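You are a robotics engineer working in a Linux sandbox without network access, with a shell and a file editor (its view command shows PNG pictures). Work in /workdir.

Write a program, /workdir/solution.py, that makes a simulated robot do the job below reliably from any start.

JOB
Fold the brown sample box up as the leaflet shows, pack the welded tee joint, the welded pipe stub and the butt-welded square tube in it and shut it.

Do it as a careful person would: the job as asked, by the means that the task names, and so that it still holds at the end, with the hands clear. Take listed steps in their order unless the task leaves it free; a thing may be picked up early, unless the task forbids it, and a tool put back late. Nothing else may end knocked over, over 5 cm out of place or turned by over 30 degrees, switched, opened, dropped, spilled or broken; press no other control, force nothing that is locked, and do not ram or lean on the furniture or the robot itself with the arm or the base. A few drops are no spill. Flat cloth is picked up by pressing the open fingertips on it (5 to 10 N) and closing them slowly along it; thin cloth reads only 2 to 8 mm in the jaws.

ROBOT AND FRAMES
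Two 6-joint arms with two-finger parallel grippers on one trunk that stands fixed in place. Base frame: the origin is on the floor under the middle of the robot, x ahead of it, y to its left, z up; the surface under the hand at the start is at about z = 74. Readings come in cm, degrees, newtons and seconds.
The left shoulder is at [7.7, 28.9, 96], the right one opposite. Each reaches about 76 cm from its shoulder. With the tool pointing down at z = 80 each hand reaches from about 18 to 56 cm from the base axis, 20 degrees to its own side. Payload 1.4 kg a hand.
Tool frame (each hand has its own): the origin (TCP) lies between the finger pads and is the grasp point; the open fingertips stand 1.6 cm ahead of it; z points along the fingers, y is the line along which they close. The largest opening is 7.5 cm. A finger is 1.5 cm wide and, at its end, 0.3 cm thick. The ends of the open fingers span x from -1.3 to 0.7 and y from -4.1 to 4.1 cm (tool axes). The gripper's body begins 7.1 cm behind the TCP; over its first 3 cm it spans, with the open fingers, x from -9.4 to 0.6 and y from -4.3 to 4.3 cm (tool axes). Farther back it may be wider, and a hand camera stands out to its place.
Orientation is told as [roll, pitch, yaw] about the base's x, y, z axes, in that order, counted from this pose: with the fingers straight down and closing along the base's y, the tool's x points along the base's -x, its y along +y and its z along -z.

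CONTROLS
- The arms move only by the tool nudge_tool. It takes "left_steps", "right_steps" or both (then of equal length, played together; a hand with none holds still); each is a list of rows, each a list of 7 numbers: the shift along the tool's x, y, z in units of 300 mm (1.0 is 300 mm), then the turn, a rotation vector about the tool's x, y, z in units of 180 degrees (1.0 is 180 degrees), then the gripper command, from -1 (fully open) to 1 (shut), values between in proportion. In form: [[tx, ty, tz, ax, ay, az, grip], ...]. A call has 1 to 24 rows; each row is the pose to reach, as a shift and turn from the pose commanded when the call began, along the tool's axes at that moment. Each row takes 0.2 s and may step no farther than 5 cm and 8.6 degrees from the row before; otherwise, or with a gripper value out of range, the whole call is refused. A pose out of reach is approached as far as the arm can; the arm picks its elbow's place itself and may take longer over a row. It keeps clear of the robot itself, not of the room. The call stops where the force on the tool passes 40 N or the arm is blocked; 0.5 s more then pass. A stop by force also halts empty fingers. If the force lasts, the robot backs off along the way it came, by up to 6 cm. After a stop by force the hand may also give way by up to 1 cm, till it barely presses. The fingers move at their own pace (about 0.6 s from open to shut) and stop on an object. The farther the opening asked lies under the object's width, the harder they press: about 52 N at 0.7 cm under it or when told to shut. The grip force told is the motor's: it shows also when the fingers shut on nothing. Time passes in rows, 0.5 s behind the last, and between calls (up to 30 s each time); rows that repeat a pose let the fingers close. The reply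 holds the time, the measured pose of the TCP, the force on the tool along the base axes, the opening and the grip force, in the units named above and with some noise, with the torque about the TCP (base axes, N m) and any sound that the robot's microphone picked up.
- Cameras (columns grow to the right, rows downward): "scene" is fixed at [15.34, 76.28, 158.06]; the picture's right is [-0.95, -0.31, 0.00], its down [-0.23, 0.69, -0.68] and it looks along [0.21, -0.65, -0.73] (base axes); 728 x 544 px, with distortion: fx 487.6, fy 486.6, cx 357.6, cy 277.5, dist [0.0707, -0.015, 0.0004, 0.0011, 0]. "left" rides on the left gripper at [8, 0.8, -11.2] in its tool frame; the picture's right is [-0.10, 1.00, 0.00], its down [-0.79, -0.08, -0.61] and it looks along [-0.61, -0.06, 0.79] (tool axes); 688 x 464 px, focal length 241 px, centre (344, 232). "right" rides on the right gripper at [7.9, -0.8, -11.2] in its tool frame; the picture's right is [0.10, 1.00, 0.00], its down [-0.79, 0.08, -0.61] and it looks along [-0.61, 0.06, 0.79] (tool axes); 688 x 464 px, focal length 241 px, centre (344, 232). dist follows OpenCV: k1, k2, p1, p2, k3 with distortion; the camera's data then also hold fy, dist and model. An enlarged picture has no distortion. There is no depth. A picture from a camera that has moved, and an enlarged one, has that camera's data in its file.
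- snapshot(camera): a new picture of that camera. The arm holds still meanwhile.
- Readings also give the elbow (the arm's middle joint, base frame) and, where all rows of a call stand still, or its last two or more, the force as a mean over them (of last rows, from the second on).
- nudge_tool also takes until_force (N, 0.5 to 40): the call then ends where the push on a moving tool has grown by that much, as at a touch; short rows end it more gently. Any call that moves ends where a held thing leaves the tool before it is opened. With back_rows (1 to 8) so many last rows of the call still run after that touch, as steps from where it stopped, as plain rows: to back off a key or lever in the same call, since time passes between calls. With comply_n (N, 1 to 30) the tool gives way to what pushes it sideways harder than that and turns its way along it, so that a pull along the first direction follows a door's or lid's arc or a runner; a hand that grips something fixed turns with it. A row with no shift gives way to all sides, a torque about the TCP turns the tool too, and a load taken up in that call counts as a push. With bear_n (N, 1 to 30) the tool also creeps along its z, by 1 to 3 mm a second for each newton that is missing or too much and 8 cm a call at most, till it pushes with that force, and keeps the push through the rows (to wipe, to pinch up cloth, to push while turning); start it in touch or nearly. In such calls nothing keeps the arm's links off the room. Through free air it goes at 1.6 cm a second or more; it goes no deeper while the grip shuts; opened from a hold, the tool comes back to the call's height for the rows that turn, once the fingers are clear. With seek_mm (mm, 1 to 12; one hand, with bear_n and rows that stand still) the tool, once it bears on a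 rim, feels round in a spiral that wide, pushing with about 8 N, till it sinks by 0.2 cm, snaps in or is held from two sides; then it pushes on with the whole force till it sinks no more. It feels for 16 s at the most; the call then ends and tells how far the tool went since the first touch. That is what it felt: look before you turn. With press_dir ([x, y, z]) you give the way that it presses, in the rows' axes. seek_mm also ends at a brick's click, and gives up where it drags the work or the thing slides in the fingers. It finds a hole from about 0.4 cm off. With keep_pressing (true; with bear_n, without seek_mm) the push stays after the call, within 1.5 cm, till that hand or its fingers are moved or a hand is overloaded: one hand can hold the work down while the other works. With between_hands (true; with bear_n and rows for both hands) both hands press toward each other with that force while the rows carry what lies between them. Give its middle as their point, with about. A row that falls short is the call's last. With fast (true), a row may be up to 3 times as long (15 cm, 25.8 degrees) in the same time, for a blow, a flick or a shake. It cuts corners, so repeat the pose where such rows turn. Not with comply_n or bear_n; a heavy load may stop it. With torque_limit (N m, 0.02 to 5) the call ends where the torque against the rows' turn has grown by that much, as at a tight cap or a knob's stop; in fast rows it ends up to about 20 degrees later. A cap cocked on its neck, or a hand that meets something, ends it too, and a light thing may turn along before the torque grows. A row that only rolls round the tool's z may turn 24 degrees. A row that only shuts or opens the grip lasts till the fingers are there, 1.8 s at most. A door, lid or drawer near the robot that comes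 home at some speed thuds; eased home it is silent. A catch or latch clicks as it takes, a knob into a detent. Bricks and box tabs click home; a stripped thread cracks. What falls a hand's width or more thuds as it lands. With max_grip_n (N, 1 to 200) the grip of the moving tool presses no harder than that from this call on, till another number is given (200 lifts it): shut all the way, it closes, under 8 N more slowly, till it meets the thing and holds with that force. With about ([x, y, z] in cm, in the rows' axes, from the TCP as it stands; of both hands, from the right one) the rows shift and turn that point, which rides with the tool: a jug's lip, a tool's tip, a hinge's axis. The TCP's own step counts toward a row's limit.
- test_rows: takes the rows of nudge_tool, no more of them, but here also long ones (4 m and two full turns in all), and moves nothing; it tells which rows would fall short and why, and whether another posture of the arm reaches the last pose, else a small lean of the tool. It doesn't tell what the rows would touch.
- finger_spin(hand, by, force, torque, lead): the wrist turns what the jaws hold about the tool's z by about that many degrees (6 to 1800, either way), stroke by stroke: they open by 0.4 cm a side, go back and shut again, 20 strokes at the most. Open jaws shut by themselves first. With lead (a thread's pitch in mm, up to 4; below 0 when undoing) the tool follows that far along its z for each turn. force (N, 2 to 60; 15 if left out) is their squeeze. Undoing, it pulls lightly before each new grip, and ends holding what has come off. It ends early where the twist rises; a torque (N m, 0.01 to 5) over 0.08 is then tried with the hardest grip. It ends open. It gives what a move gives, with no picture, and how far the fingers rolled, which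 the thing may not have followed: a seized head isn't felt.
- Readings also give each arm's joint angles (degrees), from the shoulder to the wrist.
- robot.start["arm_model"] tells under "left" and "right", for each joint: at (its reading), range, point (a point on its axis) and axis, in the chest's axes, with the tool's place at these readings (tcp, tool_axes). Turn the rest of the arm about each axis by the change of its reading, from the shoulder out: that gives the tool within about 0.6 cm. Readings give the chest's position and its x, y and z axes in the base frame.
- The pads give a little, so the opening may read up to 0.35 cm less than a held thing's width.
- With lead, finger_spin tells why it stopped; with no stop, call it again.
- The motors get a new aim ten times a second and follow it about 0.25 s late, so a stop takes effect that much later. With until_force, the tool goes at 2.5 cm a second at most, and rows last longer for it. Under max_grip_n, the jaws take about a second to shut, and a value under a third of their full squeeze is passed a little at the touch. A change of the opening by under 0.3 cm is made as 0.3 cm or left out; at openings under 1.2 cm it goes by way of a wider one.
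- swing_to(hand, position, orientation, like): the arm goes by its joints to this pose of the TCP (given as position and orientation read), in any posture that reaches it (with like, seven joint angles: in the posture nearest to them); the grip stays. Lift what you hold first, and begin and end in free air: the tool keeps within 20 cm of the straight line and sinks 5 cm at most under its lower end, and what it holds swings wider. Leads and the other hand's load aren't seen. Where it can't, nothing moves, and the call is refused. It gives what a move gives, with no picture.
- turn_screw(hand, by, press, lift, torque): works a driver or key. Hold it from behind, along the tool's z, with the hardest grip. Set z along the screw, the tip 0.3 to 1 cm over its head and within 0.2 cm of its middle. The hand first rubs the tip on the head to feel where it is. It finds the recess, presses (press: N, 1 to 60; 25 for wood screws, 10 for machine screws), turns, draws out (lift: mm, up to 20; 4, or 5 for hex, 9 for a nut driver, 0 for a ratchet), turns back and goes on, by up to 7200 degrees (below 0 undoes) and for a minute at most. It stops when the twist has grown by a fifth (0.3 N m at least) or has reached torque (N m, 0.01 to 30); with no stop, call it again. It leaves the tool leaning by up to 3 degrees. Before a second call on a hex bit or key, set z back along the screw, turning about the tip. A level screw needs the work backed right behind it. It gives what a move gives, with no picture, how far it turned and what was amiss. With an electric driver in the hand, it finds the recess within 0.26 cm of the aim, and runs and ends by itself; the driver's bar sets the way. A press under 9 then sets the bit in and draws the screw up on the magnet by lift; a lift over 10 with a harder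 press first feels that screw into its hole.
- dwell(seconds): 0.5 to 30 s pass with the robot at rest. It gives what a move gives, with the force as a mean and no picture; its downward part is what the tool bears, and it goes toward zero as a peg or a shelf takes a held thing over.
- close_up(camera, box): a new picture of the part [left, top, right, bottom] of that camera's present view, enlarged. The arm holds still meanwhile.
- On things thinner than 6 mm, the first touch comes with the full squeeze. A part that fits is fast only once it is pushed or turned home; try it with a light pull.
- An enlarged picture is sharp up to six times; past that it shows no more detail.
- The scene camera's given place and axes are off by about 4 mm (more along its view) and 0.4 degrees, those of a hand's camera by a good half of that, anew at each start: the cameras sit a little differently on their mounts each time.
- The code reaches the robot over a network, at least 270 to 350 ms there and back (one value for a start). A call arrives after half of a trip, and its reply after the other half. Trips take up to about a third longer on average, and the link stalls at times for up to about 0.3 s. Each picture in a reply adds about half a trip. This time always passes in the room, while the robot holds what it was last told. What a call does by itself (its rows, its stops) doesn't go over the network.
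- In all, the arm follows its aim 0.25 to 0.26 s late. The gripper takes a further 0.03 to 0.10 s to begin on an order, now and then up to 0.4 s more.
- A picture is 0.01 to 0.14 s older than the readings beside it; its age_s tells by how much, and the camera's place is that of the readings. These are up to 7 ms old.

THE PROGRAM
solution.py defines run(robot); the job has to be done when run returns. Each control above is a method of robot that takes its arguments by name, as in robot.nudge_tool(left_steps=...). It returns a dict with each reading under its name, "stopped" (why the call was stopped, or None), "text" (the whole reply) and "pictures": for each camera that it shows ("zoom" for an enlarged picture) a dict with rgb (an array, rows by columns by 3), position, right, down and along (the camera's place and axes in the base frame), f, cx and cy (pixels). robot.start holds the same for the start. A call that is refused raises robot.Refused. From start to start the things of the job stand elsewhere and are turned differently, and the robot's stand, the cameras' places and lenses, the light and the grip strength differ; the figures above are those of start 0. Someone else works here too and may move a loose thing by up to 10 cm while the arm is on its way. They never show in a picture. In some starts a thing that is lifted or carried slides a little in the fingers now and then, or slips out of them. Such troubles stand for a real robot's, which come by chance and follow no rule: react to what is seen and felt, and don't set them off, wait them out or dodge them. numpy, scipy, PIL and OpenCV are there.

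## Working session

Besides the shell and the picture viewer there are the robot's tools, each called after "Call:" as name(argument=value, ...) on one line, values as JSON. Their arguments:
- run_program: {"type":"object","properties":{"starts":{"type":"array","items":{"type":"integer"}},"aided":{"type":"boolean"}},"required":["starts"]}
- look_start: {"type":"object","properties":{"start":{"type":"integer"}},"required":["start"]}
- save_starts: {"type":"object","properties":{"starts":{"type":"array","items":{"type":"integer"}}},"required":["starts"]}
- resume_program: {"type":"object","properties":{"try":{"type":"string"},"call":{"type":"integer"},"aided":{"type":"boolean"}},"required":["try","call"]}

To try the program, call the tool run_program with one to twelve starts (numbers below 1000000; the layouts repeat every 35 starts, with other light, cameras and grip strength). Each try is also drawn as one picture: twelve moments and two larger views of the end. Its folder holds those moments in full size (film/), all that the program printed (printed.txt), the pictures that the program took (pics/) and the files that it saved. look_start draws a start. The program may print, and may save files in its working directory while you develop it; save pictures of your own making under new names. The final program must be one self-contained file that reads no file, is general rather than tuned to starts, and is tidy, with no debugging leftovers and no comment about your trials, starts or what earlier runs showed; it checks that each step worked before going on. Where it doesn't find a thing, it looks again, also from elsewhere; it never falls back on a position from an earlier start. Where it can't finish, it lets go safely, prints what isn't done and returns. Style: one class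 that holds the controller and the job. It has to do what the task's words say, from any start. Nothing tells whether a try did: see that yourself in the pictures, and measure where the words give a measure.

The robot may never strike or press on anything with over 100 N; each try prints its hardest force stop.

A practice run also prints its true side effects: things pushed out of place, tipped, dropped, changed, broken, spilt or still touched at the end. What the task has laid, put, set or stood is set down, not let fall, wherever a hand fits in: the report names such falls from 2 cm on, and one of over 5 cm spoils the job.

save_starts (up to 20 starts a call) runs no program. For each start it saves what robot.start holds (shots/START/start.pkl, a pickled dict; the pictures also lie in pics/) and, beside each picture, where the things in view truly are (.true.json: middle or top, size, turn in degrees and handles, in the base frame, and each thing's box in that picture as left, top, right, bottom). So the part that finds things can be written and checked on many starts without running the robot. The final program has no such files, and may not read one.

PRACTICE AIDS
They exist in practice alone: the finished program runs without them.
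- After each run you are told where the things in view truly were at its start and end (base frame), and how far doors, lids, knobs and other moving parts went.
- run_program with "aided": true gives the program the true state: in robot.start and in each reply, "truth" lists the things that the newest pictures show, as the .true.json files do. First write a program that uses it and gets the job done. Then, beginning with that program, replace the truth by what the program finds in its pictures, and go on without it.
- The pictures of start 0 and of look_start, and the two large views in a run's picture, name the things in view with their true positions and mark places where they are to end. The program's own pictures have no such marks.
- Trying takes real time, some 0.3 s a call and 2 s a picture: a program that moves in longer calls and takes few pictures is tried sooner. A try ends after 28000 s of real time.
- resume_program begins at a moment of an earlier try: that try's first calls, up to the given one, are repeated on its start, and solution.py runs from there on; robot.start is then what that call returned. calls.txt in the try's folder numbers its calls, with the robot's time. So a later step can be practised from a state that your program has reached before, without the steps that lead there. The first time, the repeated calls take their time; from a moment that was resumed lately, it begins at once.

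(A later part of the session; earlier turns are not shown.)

```bash
cd /workdir; grep -v "\] r \|\] lid \|\] 9[0-9] \|\] 10[0-9] " runs/099_start88/printed.txt | head -150 | cut -c1-170
```

```text
[6] stock  T:  |53.2,20.3,18
[8] hover w7.51 g0 F[-2 -2  0] tee joint (180, 0, 0) [-0.09  0.41] 1.8 0.96 T:  |53.2,20.3,18
[12] taken w0.41 g50 F[-1  0  2] [0.08 0.06 0.18] T:  |53.2,20.3,18
[17] put w0.41 g50 F[-2 -1  4] [0.06 0.01 0.03] T:  |53.2,20.3,18
[20] placed  tee joint seen [42.5, -27.0, 75.3]0 T:  |53.2,20.3,18
[22] hover w7.49 g0 F[0 1 0] pipe stub (120, 22, 0) [ 0.24 -0.15] 0.0 0.84 T:  |53.2,20.3,18
[26] taken w2.90 g50 F[-2  0  1] [0.07 0.1  0.29] T:  |53.2,20.3,18
[31] put w2.90 g50 F[1 0 3] [-0.08  0.12  0.19] T:  |53.2,20.3,18
[34] placed  pipe stub seen [48.5, -17.8, 75.3]0 T:  |53.2,20.3,18
MARK move the samples aside call 34 t 59.3
[34] choose  4.42 [43.5 22.   7. ]
[48] slid  T:  |46.1,21.4,12
[48] choose  7.87 [46.05 21.41 12.  ]
[48] chose  left ('right side', -5, 1, 143) None 7.87
[57] closed w5.53 g12 F[ 2  1 18] T:  |46.0,21.4,12
[58] rolled w4.86 g0 F[ 0  0 10] T: RS=5 |45.8,21.3,12
[61] broken  T: RS=5 |45.8,21.3,12
[66] closed w5.71 g13 F[ 5  0 18] T: RS=7 |45.8,21.3,12
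[67] rolled w4.64 g0 F[ 1  1 10] T: RS=9 |45.5,21.3,12
[70] broken  T: RS=9 |45.4,21.3,12
[75] closed w5.60 g14 F[ 3  2 17] T: RS=9 |45.5,21.3,12
[76] rolled w4.90 g9 F[3 2 9] T: RS=44 |45.1,21.2,13
[79] broken  T: RS=17 |45.0,21.2,13
[84] grabbed w0.32 g15 F[2 1 5] 1.57 T: RS=81 |44.7,21.1,13
[86] top w0.29 g12 F[-1  0  5] T: RS=140 RFE=-9 RBE=-9 |45.1,21.1,13
[91] swung  T: RS=84 |45.2,21.1,14
[91] choose  0.83 [49.5 22.  35. ]
[97] pinched w0.22 g51 F[3 1 0] T: RS=88 |45.3,21.0,14
[103] slid  T: RS=84 |49.4,21.5,35
[103] choose  4.15 [49.41 21.56 34.66]
[103] chose  left ('left side', 0, 1, 120) None 4.15
[111] closed w6.48 g11 F[-3 -4 21] T: RS=84 |49.2,21.3,35
[112] rolled w4.88 g0 F[-10   0  12] T: LS=16 RS=83 |49.7,21.7,35
[115] broken  T: LS=16 RS=83 |49.7,21.7,35
[120] grabbed w0.25 g20 F[-2  0  5] 1.82 T: LS=84 RS=83 |49.7,21.8,35
[122] top w0.23 g20 F[-1  0  3] T: LS=118 RS=83 |49.8,21.8,35
[127] swung  T: LS=64 RS=83 |49.8,21.8,35
[134] over w1.39 g6 F[-2 -2 19] T: LS=140 LFE=-8 LBE=-8 RS=83 |49.8,21.8,35
[137] pressed  T: LS=83 RS=83 |49.8,21.8,35
[144] over w1.76 g4 F[-6  0 19] T: LS=156 LFE=-63 LBE=-63 RS=83 |49.9,22.0,36
[147] look [167, 71] [-0.2  0.2  0. ] LS-6 LFE+31 LBE+31 RS-3 BAD
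[147] pressed  T: LS=93 LFE=-31 LBE=-32 RS=83 |50.0,22.0,36
MARK fold the sides up call 147 t 371.8
[147] choose  5.32 [49.5 22.  21. ]
[150] look [189, 78] [-0.2  0.2  0. ] LS-5 LFE+31 LBE+31 RS-3 BAD
[152] pinched w0.22 g50 F[ 0 -1  1] T: LS=88 LFE=-31 LBE=-31 RS=83 |49.9,22.0,36
[158] look [139, 71] [-0.2  0.1 -0.1] LFE+31 LBE+31 RS-3 BAD
[158] slid  T: LS=88 LFE=-31 LBE=-31 RS=83 |49.5,21.8,22
[158] choose  8.87 [49.46 21.91 21.87]
[158] chose  left ('left front ear', 1, 87) None 8.87
[161] look [141, 84] [-0.2  0.1 -0.1] LFE+31 LBE+31 RS-3 BAD
[163] pinched w0.00 g38 F[-1  1  2] T: LS=76 LFE=-19 LBE=-31 RS=83 |50.4,22.8,24
fold in the front ears: the left front ear was missed
[169] look [125, 196] [-0.1  0.2  0.2] LS+11 LFE+13 LBE+31 RS-3 RFE+6 BAD
[169] choose  8.78 [50.42 23.   24.16]
[169] chose  left ('left front ear', 1, 87) None 8.78
[173] look [134, 69] [-0.1  0.2  0.1] LS+11 LFE+13 LBE+31 RS-3 RFE+6 BAD
[175] pinched w0.20 g50 F[ 0 -2  1] T: FW=2 BW=-2 LS=86 LFE=-10 LBE=-31 RS=83 |49.8,23.4,28 tilt 2 z74.4
[178] top w0.22 g49 F[ 1 -2  6] T: LS=88 LFE=149 LBE=-31 RS=83 |49.6,23.5,27
[183] look [156, 155] [-0.1  0.1  0.2] LBE+31 RFE+6 BAD
[183] ear  T: LS=89 LFE=89 LBE=-31 RS=83 |49.5,23.5,27
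[183] choose  4.11 [40.5 25.  -0. ]
[186] look [163, 74] [-0.1  0.1  0.2] LBE+31 RFE+6 BAD
[188] pinched w0.22 g50 F[ 0 -1  0] T: LS=88 LFE=89 LBE=-31 RS=83 |49.6,23.5,27
[194] look [188, 65] [-0.1  0.1  0.1] LBE+31 RFE+5 BAD
[194] slid  T: LS=87 LFE=89 LBE=-31 RS=83 |40.9,24.7,0
[194] choose  8.89 [40.89 24.88  0.08]
[194] chose  left ('right front ear', 1, 87) None 8.89
[198] look [191, 149] [-0.1  0.1  0.1] LBE+31 RFE+5 BAD
[200] pinched w0.22 g50 F[ 3 -1  1] T: LS=87 LFE=89 LBE=-31 RS=86 RFE=4 |40.9,24.8,0
[203] top w0.22 g50 F[-1  0  3] T: LS=87 LFE=88 LBE=-31 RS=86 RFE=116 |46.9,30.2,-34
[208] look [0, 0] [-6.1 -5.4 34.1] LBE+31 RS-3 RFE+49 BAD
[209] look [303, 121] [-0.1  0.   0.1] LBE+31 BAD
[209] ear  T: LS=87 LFE=88 LBE=-31 RS=84 RFE=61 |46.9,30.2,-34
[209] choose  9.0 [ 46.96  30.28 -33.92]
[209] chose  left ('right front ear', 1, 87) None 9.0
[212] look [278, 140] [-0.1  0.   0.1] LBE+31 BAD
[214] pinched w0.22 g50 F[ 2 -2  0] T: LS=87 LFE=88 LBE=-31 RS=85 RFE=60 |47.0,30.5,-34
[216] top w0.22 g50 F[-1  0  4] T: LS=87 LFE=88 LBE=-31 RS=86 RFE=144 |48.7,30.9,-41
[221] look [0, 7] [-1.8 -0.7  7. ] LBE+31 RFE+7 BAD
[222] look [311, 110] [-0.2 -0.  -0.1] LBE+31 BAD
[222] ear  T: LS=87 LFE=88 LBE=-31 RS=84 RFE=86 |48.7,30.9,-41
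MARK fold in the front ears call 222 t 554.7
[222] choose  5.26 [ 48.  28. -28.]
[225] look [215, 121] [-0.2 -0.  -0.1] LBE+31 BAD
[227] pinched w0.22 g50 F[ 0 -1  0] T: LS=88 LFE=88 LBE=-31 RS=84 RFE=86 |48.5,31.0,-41
[233] look [194, 64] [-0.2  0.1  0.2] LBE+31 BAD
[233] slid  T: LS=88 LFE=88 LBE=-31 RS=84 RFE=86 |48.0,28.3,-28
[233] choose  9.0 [ 47.9   28.41 -27.8 ]
[233] chose  left ('left back ear', -1, 87) None 9.0
[236] look [200, 78] [-0.2  0.1  0.2] LBE+31 BAD
[238] pinched w0.00 g38 F[-1  0  0] T: LS=79 LFE=88 LBE=-20 RS=83 RFE=86 |48.5,27.9,-27
fold in the back ears: the left back ear was missed
[243] look [254, 218] [-0.1 -0.   0.3] LS+10 LBE+24 BAD
[243] choose  9.0 [ 48.28  28.   -26.74]
[243] chose  left ('left back ear', -1, 87) None 9.0
[246] look [179, 72] [-0.2 -0.   0.3] LS+10 LBE+25 BAD
[248] pinched w0.00 g39 F[1 0 0] T: LS=79 LFE=88 LBE=-25 RS=83 RFE=86 |48.3,28.0,-27
fold in the back ears: the left back ear was missed
[253] look [255, 224] [-0.2 -0.   0.3] LS+10 LBE+25 BAD
[253] choose  9.0 [ 48.25  28.01 -26.71]
[253] chose  left ('left back ear', -1, 87) None 9.0
[256] look [184, 72] [-0.2 -0.   0.3] LS+10 LBE+25 BAD
[258] pinched w0.00 g37 F[0 2 5] T: BW=2 LS=80 LFE=88 LBE=-15 RS=83 RFE=86 |49.4,27.1,-26 tilt 2 z74.5
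fold in the back ears: the left back ear was missed
[263] look [252, 213] [-0.2 -0.   0. ] LS+13 LBE+18 BAD
[263] choose  9.0 [ 49.22  27.33 -25.96]
[263] chose  left ('left back ear', -1, 87) None 9.0
[266] look [180, 66] [-0.2 -0.   0. ] LS+13 LBE+18 BAD
[268] pinched w0.00 g36 F[-1  2 10] T: BW=2 LS=88 LFE=88 LBE=-8 RS=82 RFE=86 |49.4,27.2,-26 tilt 2 z74.5
fold in the back ears: the left back ear was missed
NOT DONE fold in the back ears no attempt worked
[273] look [289, 227] [-0.3  0.1  0.2] LS+3 LBE+18 BAD
[273] choose  8.4 [ 49.25  27.29 -25.79]
[273] chose  left ('wall top', 3.3, 1, 90) None 8.4
[277] look [286, 129] [-0.3  0.   0.2] LBE+18 BAD
[282] closed w6.97 g12 F[-1 -4 22] T: LS=86 LFE=88 LBE=-18 RS=82 RFE=85 |49.2,27.0,-26
[283] rolled w5.33 g0 F[-4 -1 10] T: WT=2 LS=86 LFE=88 LBE=-18 RS=82 RFE=85 |49.4,27.2,-26
[286] look [294, 110] [-0.2  0.   0.1] LBE+18 BAD
[286] broken  T: WT=2 LS=86 LFE=88 LBE=-18 RS=82 RFE=85 |49.4,27.3,-26
[286] choose  1.85 [40.5  7.  -0. ]
[289] look [266, 82] [-0.2  0.   0.1] LBE+18 BAD
[291] pinched w0.22 g50 F[0 0 0] T: WT=2 LS=87 LFE=88 LBE=-18 RS=82 RFE=85 |49.4,27.3,-26
[297] look [175, 80] [-0.2  0.1  0.5] LBE+18 BAD
[297] slid  T: WT=2 LS=88 LFE=88 LBE=-18 RS=82 RFE=85 |40.5,7.3,0
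[297] choose  8.3 [40.41  7.48  0.55]
[297] chose  right (2.5, 1) (-1, 0, -30) 8.3
[302] look [122, 133] [-0.2  0.1  0.6] LBE+18 BAD
[305] held w0.00 g35 F[-1  0 17] T: WT=2 IW=2 LS=88 LFE=88 LBE=-18 RS=82 RFE=85 |40.5,7.3,0
MARK held call 305 t 724.8
[308] look [105, 76] [-0.2  0.2  0.5] LBE+18 BAD
[314] lift w4.00 g1 F[-2 -4  2] T: FW=90 WT=15 IW=12 LS=88 LFE=90 LBE=-18 RS=82 RFE=92 |40.5,7.3,0
[318] look [92, 110] [-0.2  0.2  0.6] FW-3 WT+6 IW-5 LBE+18 BAD
[318] raised  T: FW=45 WT=6 IW=5 LS=88 LFE=89 LBE=-18 RS=82 RFE=86 |40.5,7.3,0
MARK raised call 318 t 747.1
MARK rolled call 331 t 771.7
NOTE 342 heard: click, click
[342] press w0.00 g39 F[ 0  2 23] tips [-2.7 -8.3  5.5] [-2.7 -8.3  5.5] z[-0. -0. -1.] 2 T: FW=90 WT=89 IW=90 LS=90 LFE=90 LBE=-18 RS=89 RFE=90 |40.5,7.4,1
[348] look [174, 80] [-0.3  0.2 -0.5] LBE+18 BAD
[348] front  T: FW=90 WT=90 IW=90 LS=90 LFE=90 LBE=-18 RS=89 RFE=90 |40.5,7.4,1
MARK roll the front wall call 348 t 806.6
[348] choose  7.69 [40.34  7.6   0.54]
[348] chose  left ('right lid wing', -1.5, 1, 146) None 7.69
[352] look [146, 75] [-0.3  0.2 -0.5] LBE+18 BAD
[357] closed w5.27 g10 F[ 5  0 20] T: FW=90 WT=90 IW=90 LS=90 LFE=90 LBE=-18 RS=89 RFE=90 |40.5,7.4,1
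[358] rolled w4.07 g0 F[ 2  0 11] T: FW=90 WT=90 IW=90 LS=90 LFE=90 LBE=-18 RS=89 RFE=90 RLW=6 |40.6,7.4,1
[361] look [137, 71] [-0.3  0.2 -0.2] LBE+19 BAD
[361] broken  T: FW=90 WT=90 IW=90 LS=90 LFE=90 LBE=-18 RS=89 RFE=90 RLW=6 |40.5,7.4,1
[366] closed w4.93 g14 F[ 6  0 20] T: FW=90 WT=90 IW=90 LS=90 LFE=90 LBE=-18 RS=89 RFE=90 RLW=6 |40.5,7.4,1
[367] rolled w4.12 g0 F[ 0 -1 10] T: FW=90 WT=90 IW=90 LS=90 LFE=90 LBE=-18 RS=89 RFE=90 RLW=14 |40.4,7.3,2
```

```bash
cd /workdir; grep -v "\] r \|\] 9[0-9] \|\] 10[0-9] " runs/099_start88/printed.txt | awk '/MARK fold up the lid flap/{f=1} f' | sed 's/FW=90 WT=.. IW=.. //; s/LS=.. LFE=.. //; s/RS=.. RFE=.. //' | head -90 | cut -c1-170
```

```text
MARK fold up the lid flap call 475 t 1110.2
[475] choose  7.9 [ 41.78   3.67 -20.99]
[475] chose  left ('left lid wing', -1, -20, 55) (-1, 20, 28) 7.9
[479] look [223, 156] [-0.2  0.1  0. ] LF+4 LS+3 LBE+19 BAD
[482] held w0.00 g38 F[ 0 -1 10] T: LF=76 LBE=-19 LLW=99 RLW=85 |41.9,3.5,-21
[485] look [137, 105] [-0.2  0.1  0.1] LF+4 LS+3 LBE+19 LLW+3 BAD
[487] pinched w0.22 g51 F[ 1 -1  0] T: LF=76 LBE=-19 LLW=88 RLW=85 |41.9,3.5,-21
[488] up w0.22 g50 F[  0   5 -10] T: BW=2 L=48 LF=76 LBE=-19 LLW=88 RLW=85 |41.6,3.4,-19 tilt 7 z75.2
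STOPPED 491 stopped in row 1 (right hand): the force on the tool passed its limit 
[495] look [119, 99] [-0.3 -0.  -0.6] LF+4 LS+3 LBE+19 LLW+5 BAD
[495] lifted  T: L=19 LF=76 LBE=-19 LLW=86 RLW=85 |41.9,3.5,-19
[495] choose  7.73 [ 41.74   3.53 -19.58]
[495] chose  left ('left lid wing', -1, -20, 55) (-1, 20, 28) 7.73
[500] look [229, 141] [-0.3  0.  -0.5] LF+4 LBE+19 LLW+5 BAD
STOPPED 503 stopped in row 11 (right hand): the arm was blocked (hand on something
[503] held w0.00 g36 F[0 0 0] T: L=19 LF=76 LBE=-19 LLW=86 RLW=85 |42.0,3.7,-19
[506] look [187, 95] [-0.3 -0.1 -0.5] LF+4 LBE+19 LLW+5 BAD
[508] pinched w0.22 g50 F[0 0 0] T: L=19 LF=76 LBE=-19 LLW=88 RLW=85 |42.0,3.7,-19
[509] up w0.22 g50 F[ 0  5 -5] T: BW=2 L=47 LF=76 LBE=-19 LLW=88 RLW=85 |42.2,4.1,-18 tilt 9 z75.5
[516] look [103, 90] [-0.4  0.  -0.9] BW+3 L-3 LF+4 LBE+19 LLW+7 BAD
[516] lifted  T: L=20 LF=76 LBE=-19 LLW=83 RLW=85 |42.4,3.7,-17
[516] choose  7.5 [ 42.09   3.78 -17.94]
[516] chose  left ('left lid wing', -1, -20, 55) (-1, 20, 28) 7.5
[521] look [231, 130] [-0.3  0.1 -0.5] LF+4 LBE+19 LLW+6 BAD
STOPPED 524 stopped in row 11 (right hand): the arm was blocked (hand on something
[524] held w0.00 g39 F[ 0  2 -1] T: L=20 LF=76 LBE=-19 LLW=83 RLW=85 |42.7,4.0,-17
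[527] look [192, 108] [-0.5 -0.2 -0.5] LF+4 LBE+19 LLW+6 BAD
[529] pinched w0.22 g50 F[-1  0  0] T: L=20 LF=76 LBE=-19 LLW=88 RLW=85 |42.7,4.0,-17
[530] up w0.22 g50 F[-1  6 -6] T: BW=2 L=47 LF=76 LBE=-19 LLW=87 RLW=85 |42.9,4.4,-16 tilt 9 z75.5
[537] look [166, 107] [-0.4  0.  -0.5] L-3 LF+4 LBE+19 LLW+6 BAD
[537] lifted  T: L=20 LF=76 LBE=-19 LLW=84 RLW=85 |43.1,3.9,-15
[537] choose  7.15 [ 42.86   3.94 -15.47]
[537] chose  left ('left lid wing', -1, -20, 55) (-1, 20, 28) 7.15
[542] look [235, 121] [-0.3  0.1 -0.4] LF+4 LBE+19 LLW+6 BAD
STOPPED 545 stopped in row 11 (right hand): the arm was blocked (hand on something
[545] held w0.00 g36 F[1 1 0] T: L=20 LF=76 LBE=-19 LLW=84 RLW=85 |43.2,4.1,-15
[548] look [178, 107] [-0.4 -0.1 -0.4] LF+4 LBE+19 LLW+6 BAD
[550] pinched w0.22 g50 F[1 0 0] T: L=20 LF=76 LBE=-19 LLW=88 RLW=85 |43.3,4.1,-15
[551] up w0.22 g50 F[-3  8 -5] T: BW=2 L=48 LF=76 LBE=-19 LLW=88 RLW=85 |43.4,4.5,-14 tilt 9 z75.5
[558] look [71, 91] [-0.5 -0.1 -1. ] BW+7 L-9 LF+4 LBE+19 LLW+3 BAD
[558] lifted  T: L=21 LF=76 LBE=-19 LLW=84 RLW=85 |43.6,4.1,-13
[558] choose  6.0 [ 43.2    3.99 -14.03]
[558] chose  right (-1, 24) None 6.0
[561] hover w7.49 g0 F[1 0 0] pipe stub (210, 24, 0) [ 0.09 -0.34] -0.0 0.78 T: L=21 LF=76 LBE=-19 LLW=84 RLW=85 |43.6,4.1,-13
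[565] taken w2.61 g50 F[ 0 -1  1] [-0.38 -0.8   0.42] T: L=21 LF=76 LBE=-19 LLW=84 RLW=85 |43.6,4.1,-13
[568] look [0, 83] [-0.5 -0.1 -0.9] BW+7 L-9 LF+4 LBE+19 LLW+3 BAD
[572] put w2.59 g50 F[2 2 5] [-0.13 -0.44  0.49] T: L=20 LF=76 LBE=-19 LLW=84 RLW=85 |43.6,4.1,-13
[575] placed  pipe stub seen [43.3, 4.7, 75.6]0 T: L=20 LF=76 LBE=-19 LLW=84 RLW=85 |43.6,4.1,-13
[575] choose  7.5 [ 43.24   4.02 -13.94]
[575] chose  right (-1, 12) None 7.5
[577] hover w7.45 g0 F[0 0 0] tee joint (180, 12, 0) [-0.06 -0.71] 0.0 0.92 T: L=20 LF=76 LBE=-19 LLW=84 RLW=85 |43.6,4.1,-13
[581] taken w0.40 g50 F[0 0 1] [-0.39 -0.83  0.87] T: L=20 LF=76 LBE=-19 LLW=84 RLW=85 |43.6,4.1,-13
[584] look [154, 66] [-0.4 -0.1 -0.7] BW+6 L-8 LF+3 LBE+19 LLW+3 BAD
[588] put w0.40 g50 F[1 2 5] [-0.08 -0.31  1.07] T: L=20 LF=76 LBE=-19 LLW=84 RLW=85 |43.6,4.0,-13
[591] placed  tee joint seen [37.7, 5.8, 75.6]0 T: L=20 LF=76 LBE=-19 LLW=84 RLW=85 |43.6,4.0,-13
[594] hover w7.45 g0 F[-2 -1  1] square tube (0, 32, -30) [-0.3  -0.27] 0.6 0.93 T: L=20 LF=76 LBE=-19 LLW=84 RLW=85 |43.6,4.0,-13
[598] taken w2.41 g50 F[0 0 1] [ 0.32 -0.59  1.01] T: L=20 LF=76 LBE=-19 LLW=84 RLW=85 |43.6,4.0,-13
[603] put w2.39 g50 F[2 1 0] [-1.35 -1.28  0.55] T: L=20 LF=76 LBE=-19 LLW=84 RLW=85 |43.6,4.0,-13
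[606] placed  square tube seen [41.1, -27.9, 75.2]0 T: L=20 LF=76 LBE=-19 LLW=84 RLW=85 |43.6,4.0,-13
[606] choose  5.39 [ 43.33   3.99 -13.71]
[606] chose  right (-1, 24) None 5.39
[608] hover w7.51 g0 F[-2  0  1] square tube (180, 24, 0) [-0.14 -0.02] 0.0 0.88 T: L=20 LF=76 LBE=-19 LLW=84 RLW=85 |43.6,4.0,-13
[612] taken w2.38 g50 F[0 0 1] [-0.34 -0.79  0.82] T: L=20 LF=76 LBE=-19 LLW=84 RLW=85 |43.6,4.0,-13
[615] look [147, 0] [-0.4 -0.1 -0.6] BW+6 L-9 LF+3 LBE+19 LLW+3 BAD
[619] put w2.38 g50 F[-7 -4  4] [-0.12 -0.37  1.1 ] T: L=20 LF=76 LBE=-19 LLW=84 RLW=85 |43.6,4.0,-13
[622] placed  square tube seen [48.5, 3.2, 75.5]0 T: L=20 LF=76 LBE=-19 LLW=84 RLW=85 |43.6,4.0,-13
MARK pack the samples call 622 t 1452.7
[622] choose  7.9 [ 43.36   3.98 -13.64]
[622] chose  left (0, -1, 22) 0 7.9
[626] look [150, 0] [-0.3 -0.1 -0.6] BW+7 L-9 LF+3 LBE+19 LLW+3 BAD
[629] held w7.45 g0 F[2 3 8] T: L=20 LF=76 LBE=-19 LLW=84 RLW=85 |43.6,4.0,-13
[632] look [86, 136] [-0.3 -0.1 -0.6] BW+7 L-9 LF+4 LBE+19 LLW+3 BAD
[633] lid w7.51 g0 F[-1  1  3] tips [ 0.1 23.1  5.3] [ 0.1 30.3  3.3] z[ 0.38 -0.25 -0.89] T: L=20 LF=76 LBE=-19 LLW=84 RLW=85 |43.6,4.0,-13
[634] lid w7.51 g0 F[ 3  2 -1] tips [-0.2 20.1  5.8] [-0.1 27.2  3.4] z[ 0.36 -0.31 -0.88] T: L=21 LF=76 LBE=-19 LLW=84 RLW=85 |43.3,3.1,-14
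[636] lid w7.51 g0 F[-2  1  0] tips [-0.1 -2.1 19.1] [ 0.   5.4 18.8] z[ 0.38 -0.04 -0.92] T: L=77 LF=76 LBE=-20 LLW=86 RLW=86 |43.3,3.0,-14
[637] lid w7.51 g0 F[0 0 1] tips [-0.7 -4.9 19.9] [-0.6  2.3 17.7] z[ 0.34 -0.27 -0.9 ] T: L=77 LF=76 LBE=-20 LLW=86 RLW=86 |43.3,3.0,-14
[639] look [0, 0] [-0.   0.9  0.4] BW+84 L-67 LF+4 LBE+20 RLW-3 BAD
[640] look [0, 0] [-27.4  -2.  -44.6] BW+96 L-4 LF+4 LBE+20 RLW-3 BAD
shut the lid: the box is not seen
NOTE 647 right hand out of reach, approached as far as the arm can: row 17 (row 17: joint 4 at its end (1 is at the shoulder); short by 0.8 cm and 2.0 degrees)
WARN call 648 gap 43.6 joint -5 plat 20.0
NOTE 648 right hand out of reach, approached as far as the arm can: row 1 (row 1: joint 4 at its end (1 is at the shoulder); short by 2.5 cm and 0.0 degrees)
[650] look [0, 0] [-27.4  -2.  -44.6] BW+120 L+32 LF+4 LBE+20 RLW-3 BAD
[651] look [0, 0] [-18.4 -17.  -89.6] BW+84 L+26 LF+4 LBE+20 RLW-3 BAD
shut the lid: the box is not seen
[653] look [0, 0] [-18.4 -17.  -89.6] BW+60 L+82 LF+4 LBE+20 RLW-3 BAD
[654] look [0, 0] [  1.6   7.  -98.6] BW+78 L+40 LF+4 LBE+20 RLW-3 BAD
shut the lid: the box is not seen
[656] look [0, 0] [  1.6   7.  -98.6] BW+72 L+74 LF+4 LBE+20 RLW-3 BAD
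[657] look [0, 0] [  1.6   6.  -95.6] BW+84 L+38 LF+4 LBE+20 RLW-3 BAD
```

```bash
cd /workdir; for s in 75 102; do echo == $s; grep -v "\] r \|\] 9[0-9] \|\] 10[0-9] \|\] choose\|closed\|rolled w\|\] lid \|MARK\|pinched w0.2\|taken\|\] put " runs/099_start$s/printed.txt | sed 's/FW=90 WT=.. IW=.. //; s/F\[[^]]*\] //' | awk '/\] front /{f=1} {if(f){gsub(/LS=.. LFE=.. /,""); gsub(/RS=.. RFE=.. /,"")} print}' | cut -c1-130; done
```

```text
== 75
[13] stock  T:  |48.1,9.2,30
[15] hover w7.50 g0 pipe stub (90, 0, 0) [-0.31 -0.04] 0.0 0.94 T:  |48.1,9.2,30
[27] placed  pipe stub seen [35.2, -24.2, 75.3]0 T:  |48.1,9.2,30
[27] chose  left ('left side', 5, 1, 120) None 4.88
[41] broken  T: LS=16 |48.1,9.2,30
[50] broken  T: LS=25 |48.6,9.5,30
[55] grabbed w0.20 g55 1.97 T: LS=83 RS=2 |48.2,9.6,30 tilt 3 z74.7
[57] top w0.20 g55 T: LS=115 RS=2 |50.1,10.2,30 tilt 2 z74.8
[62] swung  T: LS=62 |48.4,9.8,30
[69] over w1.26 g6 T: LS=137 LFE=-5 LBE=-5 |48.4,9.8,30
[72] pressed  T: LS=81 |48.5,9.9,30
[79] over w1.72 g6 T: LS=150 LFE=-34 LBE=-34 |48.6,9.9,30
[82] look [193, 80] [-0.1 -0.  -0.4] LFE+16 LBE+17 BAD
[82] pressed  T: LS=89 LFE=-16 LBE=-17 |48.7,10.0,30
[85] look [233, 110] [-0.1 -0.  -0.4] LFE+16 LBE+17 BAD
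[93] look [195, 110] [-0.1 -0.1  0.2] LS+4 LFE+16 LBE+17 BAD
[93] slid  T: LS=87 LFE=-16 LBE=-17 |44.3,12.7,34
[93] chose  left ('right side', 5, -1, 143) None 8.2
[96] look [157, 132] [-0.1 -0.   0.3] LFE+16 LBE+17 BAD
[105] look [164, 109] [-0.1  0.1  0. ] LFE+16 LBE+17 RS-3 BAD
[105] broken  T: LS=87 LFE=-16 LBE=-17 RS=15 |44.0,12.4,34
[110] grabbed w0.36 g12 1.09 T: LS=87 LFE=-16 LBE=-17 RS=81 |44.0,12.4,34
[112] top w0.32 g9 T: LS=87 LFE=-16 LBE=-16 RS=139 RFE=-6 RBE=-6 |43.5,12.3,34
[117] look [135, 61] [-0.   0.1 -0.2] LFE+16 LBE+16 BAD
[117] swung  T: LS=87 LFE=-16 LBE=-16 RS=83 |43.4,12.3,34
[117] chose  right ('left front ear', 1, 80) None 8.3
[121] look [0, 111] [-0.   0.1 -0.2] LFE+16 LBE+16 BAD
[126] top w0.20 g54 T: LS=82 LFE=152 LBE=-16 RS=82 |43.1,12.2,33
[131] look [0, 151] [ 0.3 -0.2  0.2] LS+6 LBE+16 BAD
[131] ear  T: LS=82 LFE=91 LBE=-16 RS=82 |42.9,12.2,32
[134] look [0, 78] [ 0.2 -0.2  0.1] LS+6 LBE+16 BAD
[142] look [33, 69] [ 0.1 -0.1  0.4] LBE+16 BAD
[142] slid  T: LS=87 LFE=91 LBE=-16 RS=82 |35.0,6.7,-7
[142] chose  right ('right front ear', 1, 87) None 8.82
[145] look [32, 90] [ 0.1 -0.1  0.4] LBE+16 BAD
[150] top w0.20 g55 T: LS=87 LFE=91 LBE=-16 RS=88 RFE=152 |35.1,6.6,-6
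[155] look [31, 104] [ 0.1 -0.  -0.3] LBE+16 RFE+5 BAD
[155] ear  T: LS=87 LFE=91 LBE=-16 RS=83 RFE=91 |35.1,6.6,-6
[155] chose  left ('right back ear', -1, 87) None 9.0
[160] look [140, 53] [-0.   0.  -0.4] LBE+16 RFE+4 BAD
[165] top w0.20 g55 T: LS=87 LFE=91 LBE=-16 RS=88 RFE=91 RBE=156 |35.2,6.6,-6
[170] look [123, 123] [-0.1  0.   0.1] LBE+16 BAD
[170] ear  T: LS=87 LFE=91 LBE=-16 RS=83 RFE=91 RBE=93 |35.2,6.6,-6
[170] chose  left ('left back ear', -1, 87) None 8.21
[173] look [160, 65] [-0.1  0.   0.1] LBE+16 BAD
[178] top w0.20 g55 T: LS=92 LFE=90 LBE=137 RS=83 RFE=91 RBE=93 |31.1,5.3,-26 tilt 5 z74.2
[183] look [0, 0] [ 3.4  1.5 16.1] LS-3 LBE+6 BAD
[184] ear  T: LS=90 LFE=90 LBE=80 RS=83 RFE=91 RBE=93 |31.7,5.1,-22
[195] slid  T: LS=90 LFE=90 LBE=80 RS=83 RFE=91 RBE=93 |37.5,3.7,-1
[195] chose  right ('wall top', 3.3, 1, 90) None 8.67
[209] broken  T: WT=3 LS=90 LFE=90 LBE=80 RS=83 RFE=91 RBE=93 |37.5,3.5,-1
[218] broken  T: WT=4 LS=90 LFE=90 LBE=80 RS=83 RFE=90 RBE=93 |37.5,3.6,-1
[227] broken  T: WT=6 LS=90 LFE=90 LBE=80 RS=83 RFE=90 RBE=93 |37.7,4.0,-2
[227] chose  right (-2.5, 1) (-1, 0, -30) 8.75
[235] held w0.00 g43 T: WT=6 LS=90 LFE=90 LBE=80 RS=90 RFE=90 RBE=95 |38.5,4.0,-3
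[244] lift w4.04 g1 T: LS=90 LFE=90 LBE=80 RS=91 RFE=90 RBE=94 |38.5,4.1,-3
[248] look [117, 82] [-0.1 -0.1 -0.1] WT+3 IW-3 LBE+5 RS-9 BAD
[248] raised  T: FW=46 WT=8 IW=3 LS=90 LFE=90 LBE=80 RS=91 RFE=90 RBE=94 |38.5,4.1,-3
NOTE 272 heard: click, click
[272] press w0.00 g40 tips [ 2.5 -8.1  5.3] [ 2.5 -8.1  5.3] z[-0.01 -0.01 -1.  ] 2 T: LS=90 LFE=90 LBE=80 RS=90 RFE=90 RBE=91 |38
[279] front  T: LBE=80 RBE=91 |38.6,4.2,-2
[279] chose  left ('right lid wing', -1.5, 1, 146) None 7.7
[292] broken  T: LBE=80 RBE=91 RLW=8 |38.7,4.2,-2
[301] broken  T: LBE=80 RBE=91 RLW=18 |38.1,4.1,-1
[306] grabbed w0.28 g16 1.46 T: LBE=80 RBE=91 RLW=83 |37.7,4.0,-1
[308] top w0.24 g14 T: LBE=80 RBE=91 RLW=145 |37.8,4.0,-1
[313] swung  T: LBE=80 RBE=91 RLW=85 |37.8,4.0,-1
[325] slid  T: LBE=80 RBE=91 RLW=85 |37.4,4.0,-21
[325] chose  left ('left lid wing', 1.5, 1, 120) None 5.14
[337] broken  T: LBE=80 LLW=14 RBE=91 RLW=85 |37.4,4.0,-21
[346] broken  T: LBE=80 LLW=23 RBE=91 RLW=85 |37.3,4.0,-21
[351] grabbed w0.52 g10 1.52 T: LBE=80 LLW=77 RBE=91 RLW=85 |37.4,4.0,-21
[353] top w0.20 g55 T: LBE=80 LLW=119 RBE=91 RLW=85 |37.9,3.9,-21
[358] swung  T: LBE=80 LLW=64 RBE=91 RLW=85 |37.2,3.8,-21
[365] over w1.28 g0 T: LBE=80 LLW=168 RBE=91 RLW=85 |37.2,3.9,-21
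[368] pressed  T: LBE=80 LLW=101 RBE=91 RLW=85 |37.2,3.9,-21
[368] chose  left ('lid flap', 0, -1, 130) None 9.0
[380] broken  T: LF=16 LBE=80 LLW=101 RBE=91 RLW=85 |37.2,3.7,-21
[385] grabbed w0.72 g14 1.26 T: LF=65 LBE=80 LLW=101 RBE=91 RLW=85 |37.0,3.5,-22
[387] top w0.18 g55 T: LF=129 LBE=79 LLW=101 RBE=91 RLW=85 |37.3,3.9,-21
[392] swung  T: LF=76 LBE=79 LLW=101 RBE=91 RLW=85 |37.0,3.8,-22
[392] chose  left ('left lid wing', -1, -20, 55) (-1, 20, 28) 7.43
[399] held w0.00 g42 T: LF=76 LBE=79 LLW=101 RBE=91 RLW=85 |37.1,4.0,-21
[405] up w0.20 g54 T: BW=48 L=7 LF=76 LBE=86 LLW=88 RBE=90 RLW=85 |37.0,3.9,-21
[412] look [135, 87] [-0.  -0.1 -0.2] WT+8 IW-7 BW-3 L+4 LF-3 LS-5 LLW+12 RBE+3 BAD
[412] lifted  T: BW=18 LF=76 LBE=82 LLW=88 RBE=90 RLW=85 |37.0,3.9,-21
[412] chose  left (0, -1, 22) (-1, -20, 28) 7.44
[417] look [13, 99] [-0.  -0.1 -0.2] WT+8 IW-7 BW-3 L+4 LF-3 LS-3 LLW+12 RBE+3 BAD
[420] held w0.00 g42 T: BW=18 LF=76 LBE=82 LLW=88 RBE=90 RLW=85 |37.0,3.9,-21
[423] look [105, 119] [-0.  -0.1 -0.2] WT+8 IW-7 BW-3 L+4 LF-3 LS-3 LLW+12 RBE+3 BAD
[428] upright w7.48 g1 T: BW=84 L=12 LF=73 LBE=89 LLW=88 RBE=90 RLW=85 |37.0,3.9,-21
[434] look [155, 158] [ 0.  -0.2  0.1] WT+8 IW-7 LS-3 LLW+12 RBE+3 BAD
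[434] raised  T: BW=37 L=3 LF=73 LBE=84 LLW=88 RBE=90 RLW=85 |37.0,3.9,-21
[434] chose  right (-1, 0) None 8.57
[437] hover w7.50 g0 pipe stub (90, 0, 0) [-0.29 -0.45] -0.0 0.96 T: BW=37 L=3 LF=73 LBE=84 LLW=88 RBE=90 RLW=85 |37.0,3.9,-21
[445] look [25, 90] [ 0.  -0.1  0.1] WT+8 IW-7 LS-3 LLW+12 RBE+3 BAD
[452] placed  pipe stub seen [37.1, 3.9, 75.6]0 T: BW=37 L=3 LF=73 LBE=84 LLW=88 RBE=90 RLW=85 |37.0,3.9,-21
[452] chose  right (-1, 0) None 9.0
[455] hover w7.50 g0 tee joint (0, 0, 0) [-0.41 -0.52] 0.6 0.96 T: BW=37 L=3 LF=73 LBE=84 LLW=88 RBE=90 RLW=85 |37.0,3.9,-21
[463] look [25, 127] [ 0.  -0.1  0.1] WT+8 IW-7 LS-3 LLW+12 RBE+3 BAD
[470] placed  tee joint seen [31.8, 6.0, 75.6]0 T: BW=37 L=3 LF=73 LBE=84 LLW=88 RBE=90 RLW=85 |37.0,3.9,-21
[473] hover w7.48 g0 square tube (0, 22, 0) [ 0.06 -0.24] -1.2 0.95 T: BW=37 L=3 LF=73 LBE=84 LLW=88 RBE=90 RLW=85 |37.0,3.9,-21
[485] placed  square tube seen [41.4, -26.9, 75.2]0 T: BW=37 L=3 LF=73 LBE=84 LLW=88 RBE=90 RLW=85 |37.0,3.9,-21
[485] chose  right (-1, 12) None 7.5
[487] hover w7.50 g0 square tube (180, 12, 0) [ 0.01 -0.13] 1.2 0.9 T: BW=37 L=3 LF=73 LBE=84 LLW=88 RBE=90 RLW=85 |37.0,3.9,-21
[494] look [14, 101] [ 0.  -0.1  0.1] WT+8 IW-7 LS-3 LLW+12 RBE+3 BAD
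[501] placed  square tube seen [42.3, 1.8, 75.5]0 T: BW=37 L=3 LF=73 LBE=84 LLW=88 RBE=90 RLW=85 |37.0,3.9,-21
[501] chose  left (0, -1, 22) 2 7.52
[505] look [14, 100] [ 0.  -0.1  0.1] WT+8 IW-7 LS-3 LLW+12 RBE+3 BAD
[508] held w7.46 g0 T: BW=37 L=3 LF=73 LBE=84 LLW=88 RBE=90 RLW=85 |37.0,3.9,-21
[511] look [123, 145] [ 0.  -0.1  0.1] WT+8 IW-7 LS-3 LLW+12 RBE+3 BAD
[517] look [64, 63] [ 0.4 -0.3 -0.3] WT+8 IW-7 BW+5 L-5 LS-3 LLW+12 RBE+3 BAD
[517] looked  T: BW=90 L=23 LF=73 LBE=84 LLW=88 RBE=90 RLW=85 |36.8,3.7,-20
STOPPED 523 stopped in row 2 (left hand): the held thing left the tool; the comman
STOPPED 524 stopped in row 1 (left hand): the held thing left the tool; the comman
[538] look [47, 87] [ 0.  -0.4  1.5] WT+8 IW-7 LF-3 LS-3 LBE-7 LLW+12 RBE+3 RLW-5 BAD
[542] look [0, 0] [ 0.  -0.4  1.5] WT+8 IW-7 LF-3 LS-3 LBE-7 LLW+12 RBE+3 RLW-5 BAD
[543] look [0, 0] [ 16.4  10.  -37.5] WT+8 IW-7 LF-3 LS-3 LBE-7 LLW+12 RBE+3 RLW-5 BAD
shut the lid: the box is not seen
[545] look [0, 0] [ 16.4  10.  -37.5] WT+8 IW-7 BW+34 L+14 LF-3 LS-3 LBE-7 LLW+12 RBE+3 RLW-5 BAD
[546] look [0, 85] [-1.  -1.1  1.1] WT+8 IW-7 L-16 LF-3 LS-4 LBE-7 LLW+12 RBE+3 RLW-5 BAD
[546] chose  left (-3, -1, 22) None 7.4
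[550] look [0, 0] [-1.  -1.1  1.1] WT+8 IW-7 L-16 LF-3 LS-4 LBE-7 LLW+12 RBE+3 RLW-5 BAD
[551] look [0, 0] [-2.6  2.  -7.9] WT+8 IW-7 L-16 LF-3 LS-4 LBE-7 LLW+12 RBE+3 RLW-5 BAD
shut the lid: the box is not seen
[557] look [0, 160] [-0.5 -0.9 -0.7] WT+8 IW-7 BW+11 L-5 LF-5 LS-3 LBE-7 LLW+12 RBE+3 RLW-5 BAD
[558] END  T: BW=88 L=92 LF=88 LBE=90 LLW=88 RBE=90 RLW=88 |36.9,3.7,-21
== 102
[7] stock  T:  |47.2,19.4,-173
[9] hover w7.50 g0 pipe stub (90, 0, 0) [-0.05  0.14] -0.0 0.89 T:  |47.2,19.4,-173
[21] placed  pipe stub seen [36.4, -27.0, 75.3]0 T:  |47.2,19.4,-173
[21] chose  left ('right side', 0, 1, 120) None 6.54
[35] broken  T: RS=14 |47.4,19.4,-173
[40] grabbed w0.63 g14 1.22 T: RS=72 |47.6,19.5,-173
[42] top w0.20 g51 T: RS=118 |48.5,19.4,-173
[47] swung  T: RS=63 |47.7,19.6,-173
[54] over w1.32 g6 T: RS=140 RFE=-9 RBE=-9 |47.8,19.5,-173
[57] pressed  T: RS=84 |47.8,19.5,-173
[68] slid  T: RS=84 |44.3,19.3,-179
[68] chose  left ('left side', 0, 1, 143) None 8.83
[81] broken  T: LS=9 RS=84 |44.2,19.3,-179
[90] broken  T: LS=16 RS=83 |43.4,19.3,-178
[95] grabbed w0.26 g19 1.33 T: LS=85 RS=83 |43.3,19.3,-178
[97] top w0.26 g19 T: LS=141 LFE=-10 LBE=-11 RS=83 |43.3,19.2,-178
[102] swung  T: LS=84 RS=83 |43.2,19.2,-178
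[102] chose  left ('left front ear', -1, 87) None 9.0
[111] top w0.23 g51 T: LS=88 LFE=152 RS=83 |43.2,19.2,-178
[116] ear  T: LS=84 LFE=91 RS=83 |43.2,19.2,-178
[116] chose  left ('right front ear', -1, 87) None 9.0
[124] top w0.20 g51 T: LS=84 LFE=91 RS=87 RFE=151 |43.2,19.2,-178
[129] ear  T: LS=84 LFE=91 RS=84 RFE=90 |43.2,19.2,-178
[129] chose  left ('right back ear', 1, 87) None 9.0
[137] top w0.21 g50 T: LS=84 LFE=91 RS=87 RFE=90 RBE=157 |43.0,19.2,-178
[142] ear  T: LS=84 LFE=91 RS=84 RFE=90 RBE=94 |43.0,19.2,-178
[153] slid  T: LS=84 LFE=91 RS=84 RFE=90 RBE=94 |41.9,22.0,167
[153] chose  left ('left back ear', 1, 87) None 9.0
[162] top w0.23 g51 T: LS=87 LFE=90 LBE=157 RS=84 RFE=90 RBE=94 |41.9,22.1,167
[167] ear  T: LS=85 LFE=90 LBE=94 RS=84 RFE=90 RBE=94 |41.9,22.0,167
[167] chose  left ('wall top', 3.3, -1, 90) None 8.67
[179] broken  T: WT=3 LS=84 LFE=90 LBE=94 RS=84 RFE=90 RBE=94 |42.0,22.0,167
[179] chose  left (5, -1) (1, 0, -30) 8.5
[187] held w0.00 g39 T: WT=3 LS=85 LFE=90 LBE=88 RS=84 RFE=90 RBE=94 |42.0,22.0,167
[196] lift w4.09 g0 T: LS=85 LFE=91 LBE=88 RS=84 RFE=91 RBE=94 |42.0,22.0,167
[200] raised  T: FW=45 WT=11 IW=4 LS=85 LFE=91 LBE=88 RS=84 RFE=90 RBE=93 |42.0,22.0,167
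NOTE 224 heard: click, click
[224] press w0.00 g39 tips [ 4.8 -8.3  5.2] [ 4.8 -8.3  5.2] z[-0.  0. -1.] 2 T: LS=89 LFE=90 LBE=88 RS=89 RFE=90 RBE=93 |41.9,22.
[231] front  T: LBE=88 RBE=93 |41.9,22.0,167
[231] chose  right ('left lid wing', 1.5, 1, 146) None 4.9
[244] broken  T: LBE=88 LLW=16 RBE=93 |41.9,22.1,167
[249] grabbed w0.27 g15 1.41 T: LBE=88 LLW=85 RBE=93 |41.8,22.1,167
[251] top w0.26 g13 T: LBE=88 LLW=146 RBE=93 |41.8,22.1,167
[256] swung  T: LBE=88 LLW=86 RBE=93 |41.6,22.1,168
[269] slid  T: LBE=88 LLW=86 RBE=93 |38.0,27.8,-167
[269] chose  left ('right lid wing', 1.5, 1, 120) None 5.8
[281] broken  T: LBE=88 LLW=86 RBE=93 RLW=17 |37.9,27.8,-167
[286] grabbed w0.38 g12 1.06 T: LBE=88 LLW=86 RBE=93 RLW=80 |37.9,27.8,-167
[288] top w0.29 g8 T: LBE=88 LLW=86 RBE=93 RLW=116 |38.2,28.0,-166
[293] swung  T: LBE=88 LLW=86 RBE=93 RLW=63 |38.1,28.0,-167
[300] over w1.30 g0 T: LBE=88 LLW=86 RBE=93 RLW=164 |38.1,28.0,-166
[303] pressed  T: LBE=88 LLW=86 RBE=93 RLW=99 |38.1,28.0,-166
[314] slid  T: LBE=88 LLW=86 RBE=93 RLW=99 |36.7,28.0,-172
[314] chose  left ('lid flap', 3, 1, 130) None 8.7
[326] broken  T: LF=16 LBE=88 LLW=86 RBE=93 RLW=99 |36.7,28.4,-172
[331] grabbed w0.70 g14 1.07 T: LF=67 LBE=88 LLW=86 RBE=93 RLW=99 |36.6,28.5,-172
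[333] top w0.55 g6 T: LF=117 LBE=88 LLW=86 RBE=93 RLW=99 |36.4,29.2,-172
[338] swung  T: LF=69 LBE=88 LLW=86 RBE=93 RLW=99 |36.3,28.9,-171
[349] slid  T: LF=69 LBE=88 LLW=86 RBE=93 RLW=99 |33.5,19.4,-152
[349] chose  right ('right lid wing', 1, 38, 55) (1, 20, 28) 7.48
[356] held w0.00 g39 T: LF=69 LBE=88 LLW=86 RBE=93 RLW=99 |33.5,19.4,-152
[363] up w0.20 g50 T: BW=48 L=7 LF=69 LBE=88 LLW=86 RBE=93 RLW=88 |33.5,19.4,-152
[370] lifted  T: BW=18 LF=69 LBE=88 LLW=86 RBE=93 RLW=88 |33.5,19.4,-152
[370] chose  right (3, 1, 22) (1, 20, 28) 7.39
[379] held w0.00 g36 T: BW=18 LF=69 LBE=88 LLW=86 RBE=93 RLW=88 |33.5,19.3,-152
[387] upright w7.50 g0 T: BW=83 L=9 LF=58 LBE=89 LLW=86 RBE=93 RLW=88 |33.5,19.3,-152
[393] raised  T: BW=36 LF=63 LBE=89 LLW=86 RBE=93 RLW=88 |33.5,19.3,-152
[405] slid  T: BW=36 LF=63 LBE=89 LLW=86 RBE=93 RLW=88 |31.7,7.4,-145
[405] chose  right (-1, 0) None 8.77
[409] hover w7.50 g0 tee joint (180, 0, 0) [ 0.01 -0.34] 0.0 0.9 T: BW=36 LF=63 LBE=89 LLW=86 RBE=93 RLW=88 |31.7,7.4,-145
[424] placed  tee joint seen [36.6, 10.7, 75.6]0 T: BW=36 LF=63 LBE=89 LLW=86 RBE=93 RLW=88 |31.7,7.4,-145
[424] chose  right (1, 0) None 9.0
[426] hover w7.48 g0 pipe stub (90, 0, 0) [-0.18 -0.36] 0.0 0.96 T: BW=36 LF=63 LBE=89 LLW=86 RBE=93 RLW=88 |31.7,7.4,-145
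[442] placed  pipe stub seen [32.2, 7.1, 75.6]0 T: BW=36 LF=63 LBE=89 LLW=86 RBE=93 RLW=88 |31.7,7.4,-145
[446] hover w7.46 g0 square tube (0, 0, -15) [-0.06 -0.3 ] -1.2 0.92 T: BW=36 LF=63 LBE=89 LLW=86 RBE=93 RLW=88 |31.7,7.4,-145
[458] placed  square tube seen [45.5, -26.8, 75.2]0 T: BW=36 LF=63 LBE=89 LLW=86 RBE=93 RLW=88 |31.7,7.4,-145
[458] chose  right (1, 0) None 8.63
[460] hover w7.50 g0 square tube (180, 0, 0) [-0.06 -0.04] -1.2 0.92 T: BW=36 LF=63 LBE=89 LLW=86 RBE=93 RLW=88 |31.7,7.4,-145
[475] placed  square tube seen [27.4, 4.1, 75.5]0 T: BW=36 LF=63 LBE=89 LLW=86 RBE=93 RLW=88 |31.7,7.4,-145
[489] slid  T: BW=36 LF=63 LBE=89 LLW=86 RBE=93 RLW=88 |37.8,4.3,-151
[489] chose  right (0, 1, 22) 0 7.9
[498] held w7.46 g0 T: BW=36 LF=63 LBE=89 LLW=86 RBE=93 RLW=88 |37.8,4.3,-151
[507] look [106, 9] [0.3 0.1 0.4] WT+6 IW-6 BW+56 LF+6 LBE+4 RS-6 RFE+7 BAD
[507] looked  T: BW=36 L=23 LF=61 LBE=89 LLW=86 RBE=93 RLW=88 |37.7,4.4,-152
STOPPED 516 stopped in row 3 (right hand): the held thing left the tool; the comma
[530] look [112, 146] [ 0.3  0.2 -0.8] WT+6 IW-5 L-7 LLW-3 RS-7 RFE+7 RBE-12 BAD
[530] end  T: BW=89 L=93 LF=87 LBE=91 LLW=88 RBE=91 RLW=88 |37.0,5.6,-153
[531] END  T: BW=89 L=93 LF=87 LBE=91 LLW=88 RBE=91 RLW=88 |37.0,5.6,-153
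```

```bash
cd /workdir; cat dev/mont.py | head -20; cat dev/replay.py; python3 - <<'E'
import cv2,numpy as np
r='runs/099_start75/'
ims=[cv2.imread(r+f'ov_{n:03d}.png') for n in (538,542,557)]
w=max(i.shape[1] for i in ims)
cv2.imwrite('/tmp/a.png',np.vstack([np.pad(i,((0,0),(0,w-i.shape[1]),(0,0))) for i in ims]))
E
```

```text
import sys,cv2,glob,numpy as np
# usage: mont.py RUN pattern cols width [first last]
run,pat,cols,w=sys.argv[1],sys.argv[2],int(sys.argv[3]),int(sys.argv[4])
d=glob.glob(f'/workdir/runs/{run}*')[0]
F=sorted(glob.glob(f'{d}/{pat}'))
if len(sys.argv)>5: F=[F[int(i)] for i in sys.argv[5:]]
I=[]
for f in F:
    i=cv2.imread(f); i=cv2.resize(i,(w,int(i.shape[0]*w/i.shape[1])),interpolation=cv2.INTER_AREA); cv2.putText(i,f.split('/')[-1][:8],(3,14),0,.5,(0,255,255),1); I.append(i)
h=max(i.shape[0] for i in I); I=[cv2.copyMakeBorder(i,0,h-i.shape[0],0,0,0) for i in I]
while len(I)%cols: I.append(0*I[0])
cv2.imwrite('/tmp/a.png',np.vstack([np.hstack(I[k:k+cols]) for k in range(0,len(I),cols)]))
"""replay saved looks: python3 dev/replay.py RUN [N...]"""
import sys,glob; sys.path.insert(0,'/workdir/dev')
from harness import *
run=sys.argv[1]; fs=sorted(glob.glob(f'/workdir/runs/{run}*/view_*.pkl'))
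if sys.argv[2:]: fs=[f for f in fs if int(f[-7:-4]) in map(int,sys.argv[2:])]
ims=[]
for f in fs:
    V,d=pickle.load(open(f,'rb')); b=Dev.__new__(Dev); b.__dict__.update(d); b.edges=b.edge_samples()
    V=[b.view(v['name'],v) for v in V]; t=time.process_time(); m=BoxPacker.track(b,V); t=time.process_time()-t; e,a=b.errors()
    print(f[-7:-4],list(map(int,m)),f'{t:.1f}s',np.round(e,1),*[f'{SHORT[n]}{x:+.0f}' for n,x in a.items() if abs(x)>2.5])
    ims.append(np.hstack([cv2.resize(i,(i.shape[1]*464//i.shape[0],464)) for i in (b.overlay(v,f[-7:-4]) for v in V)]))
w=max(x.shape[1] for x in ims[-3:]); cv2.imwrite('/tmp/a.png',np.vstack([np.pad(x,((0,0),(0,w-x.shape[1]),(0,0))) for x in ims[-3:]]))
```

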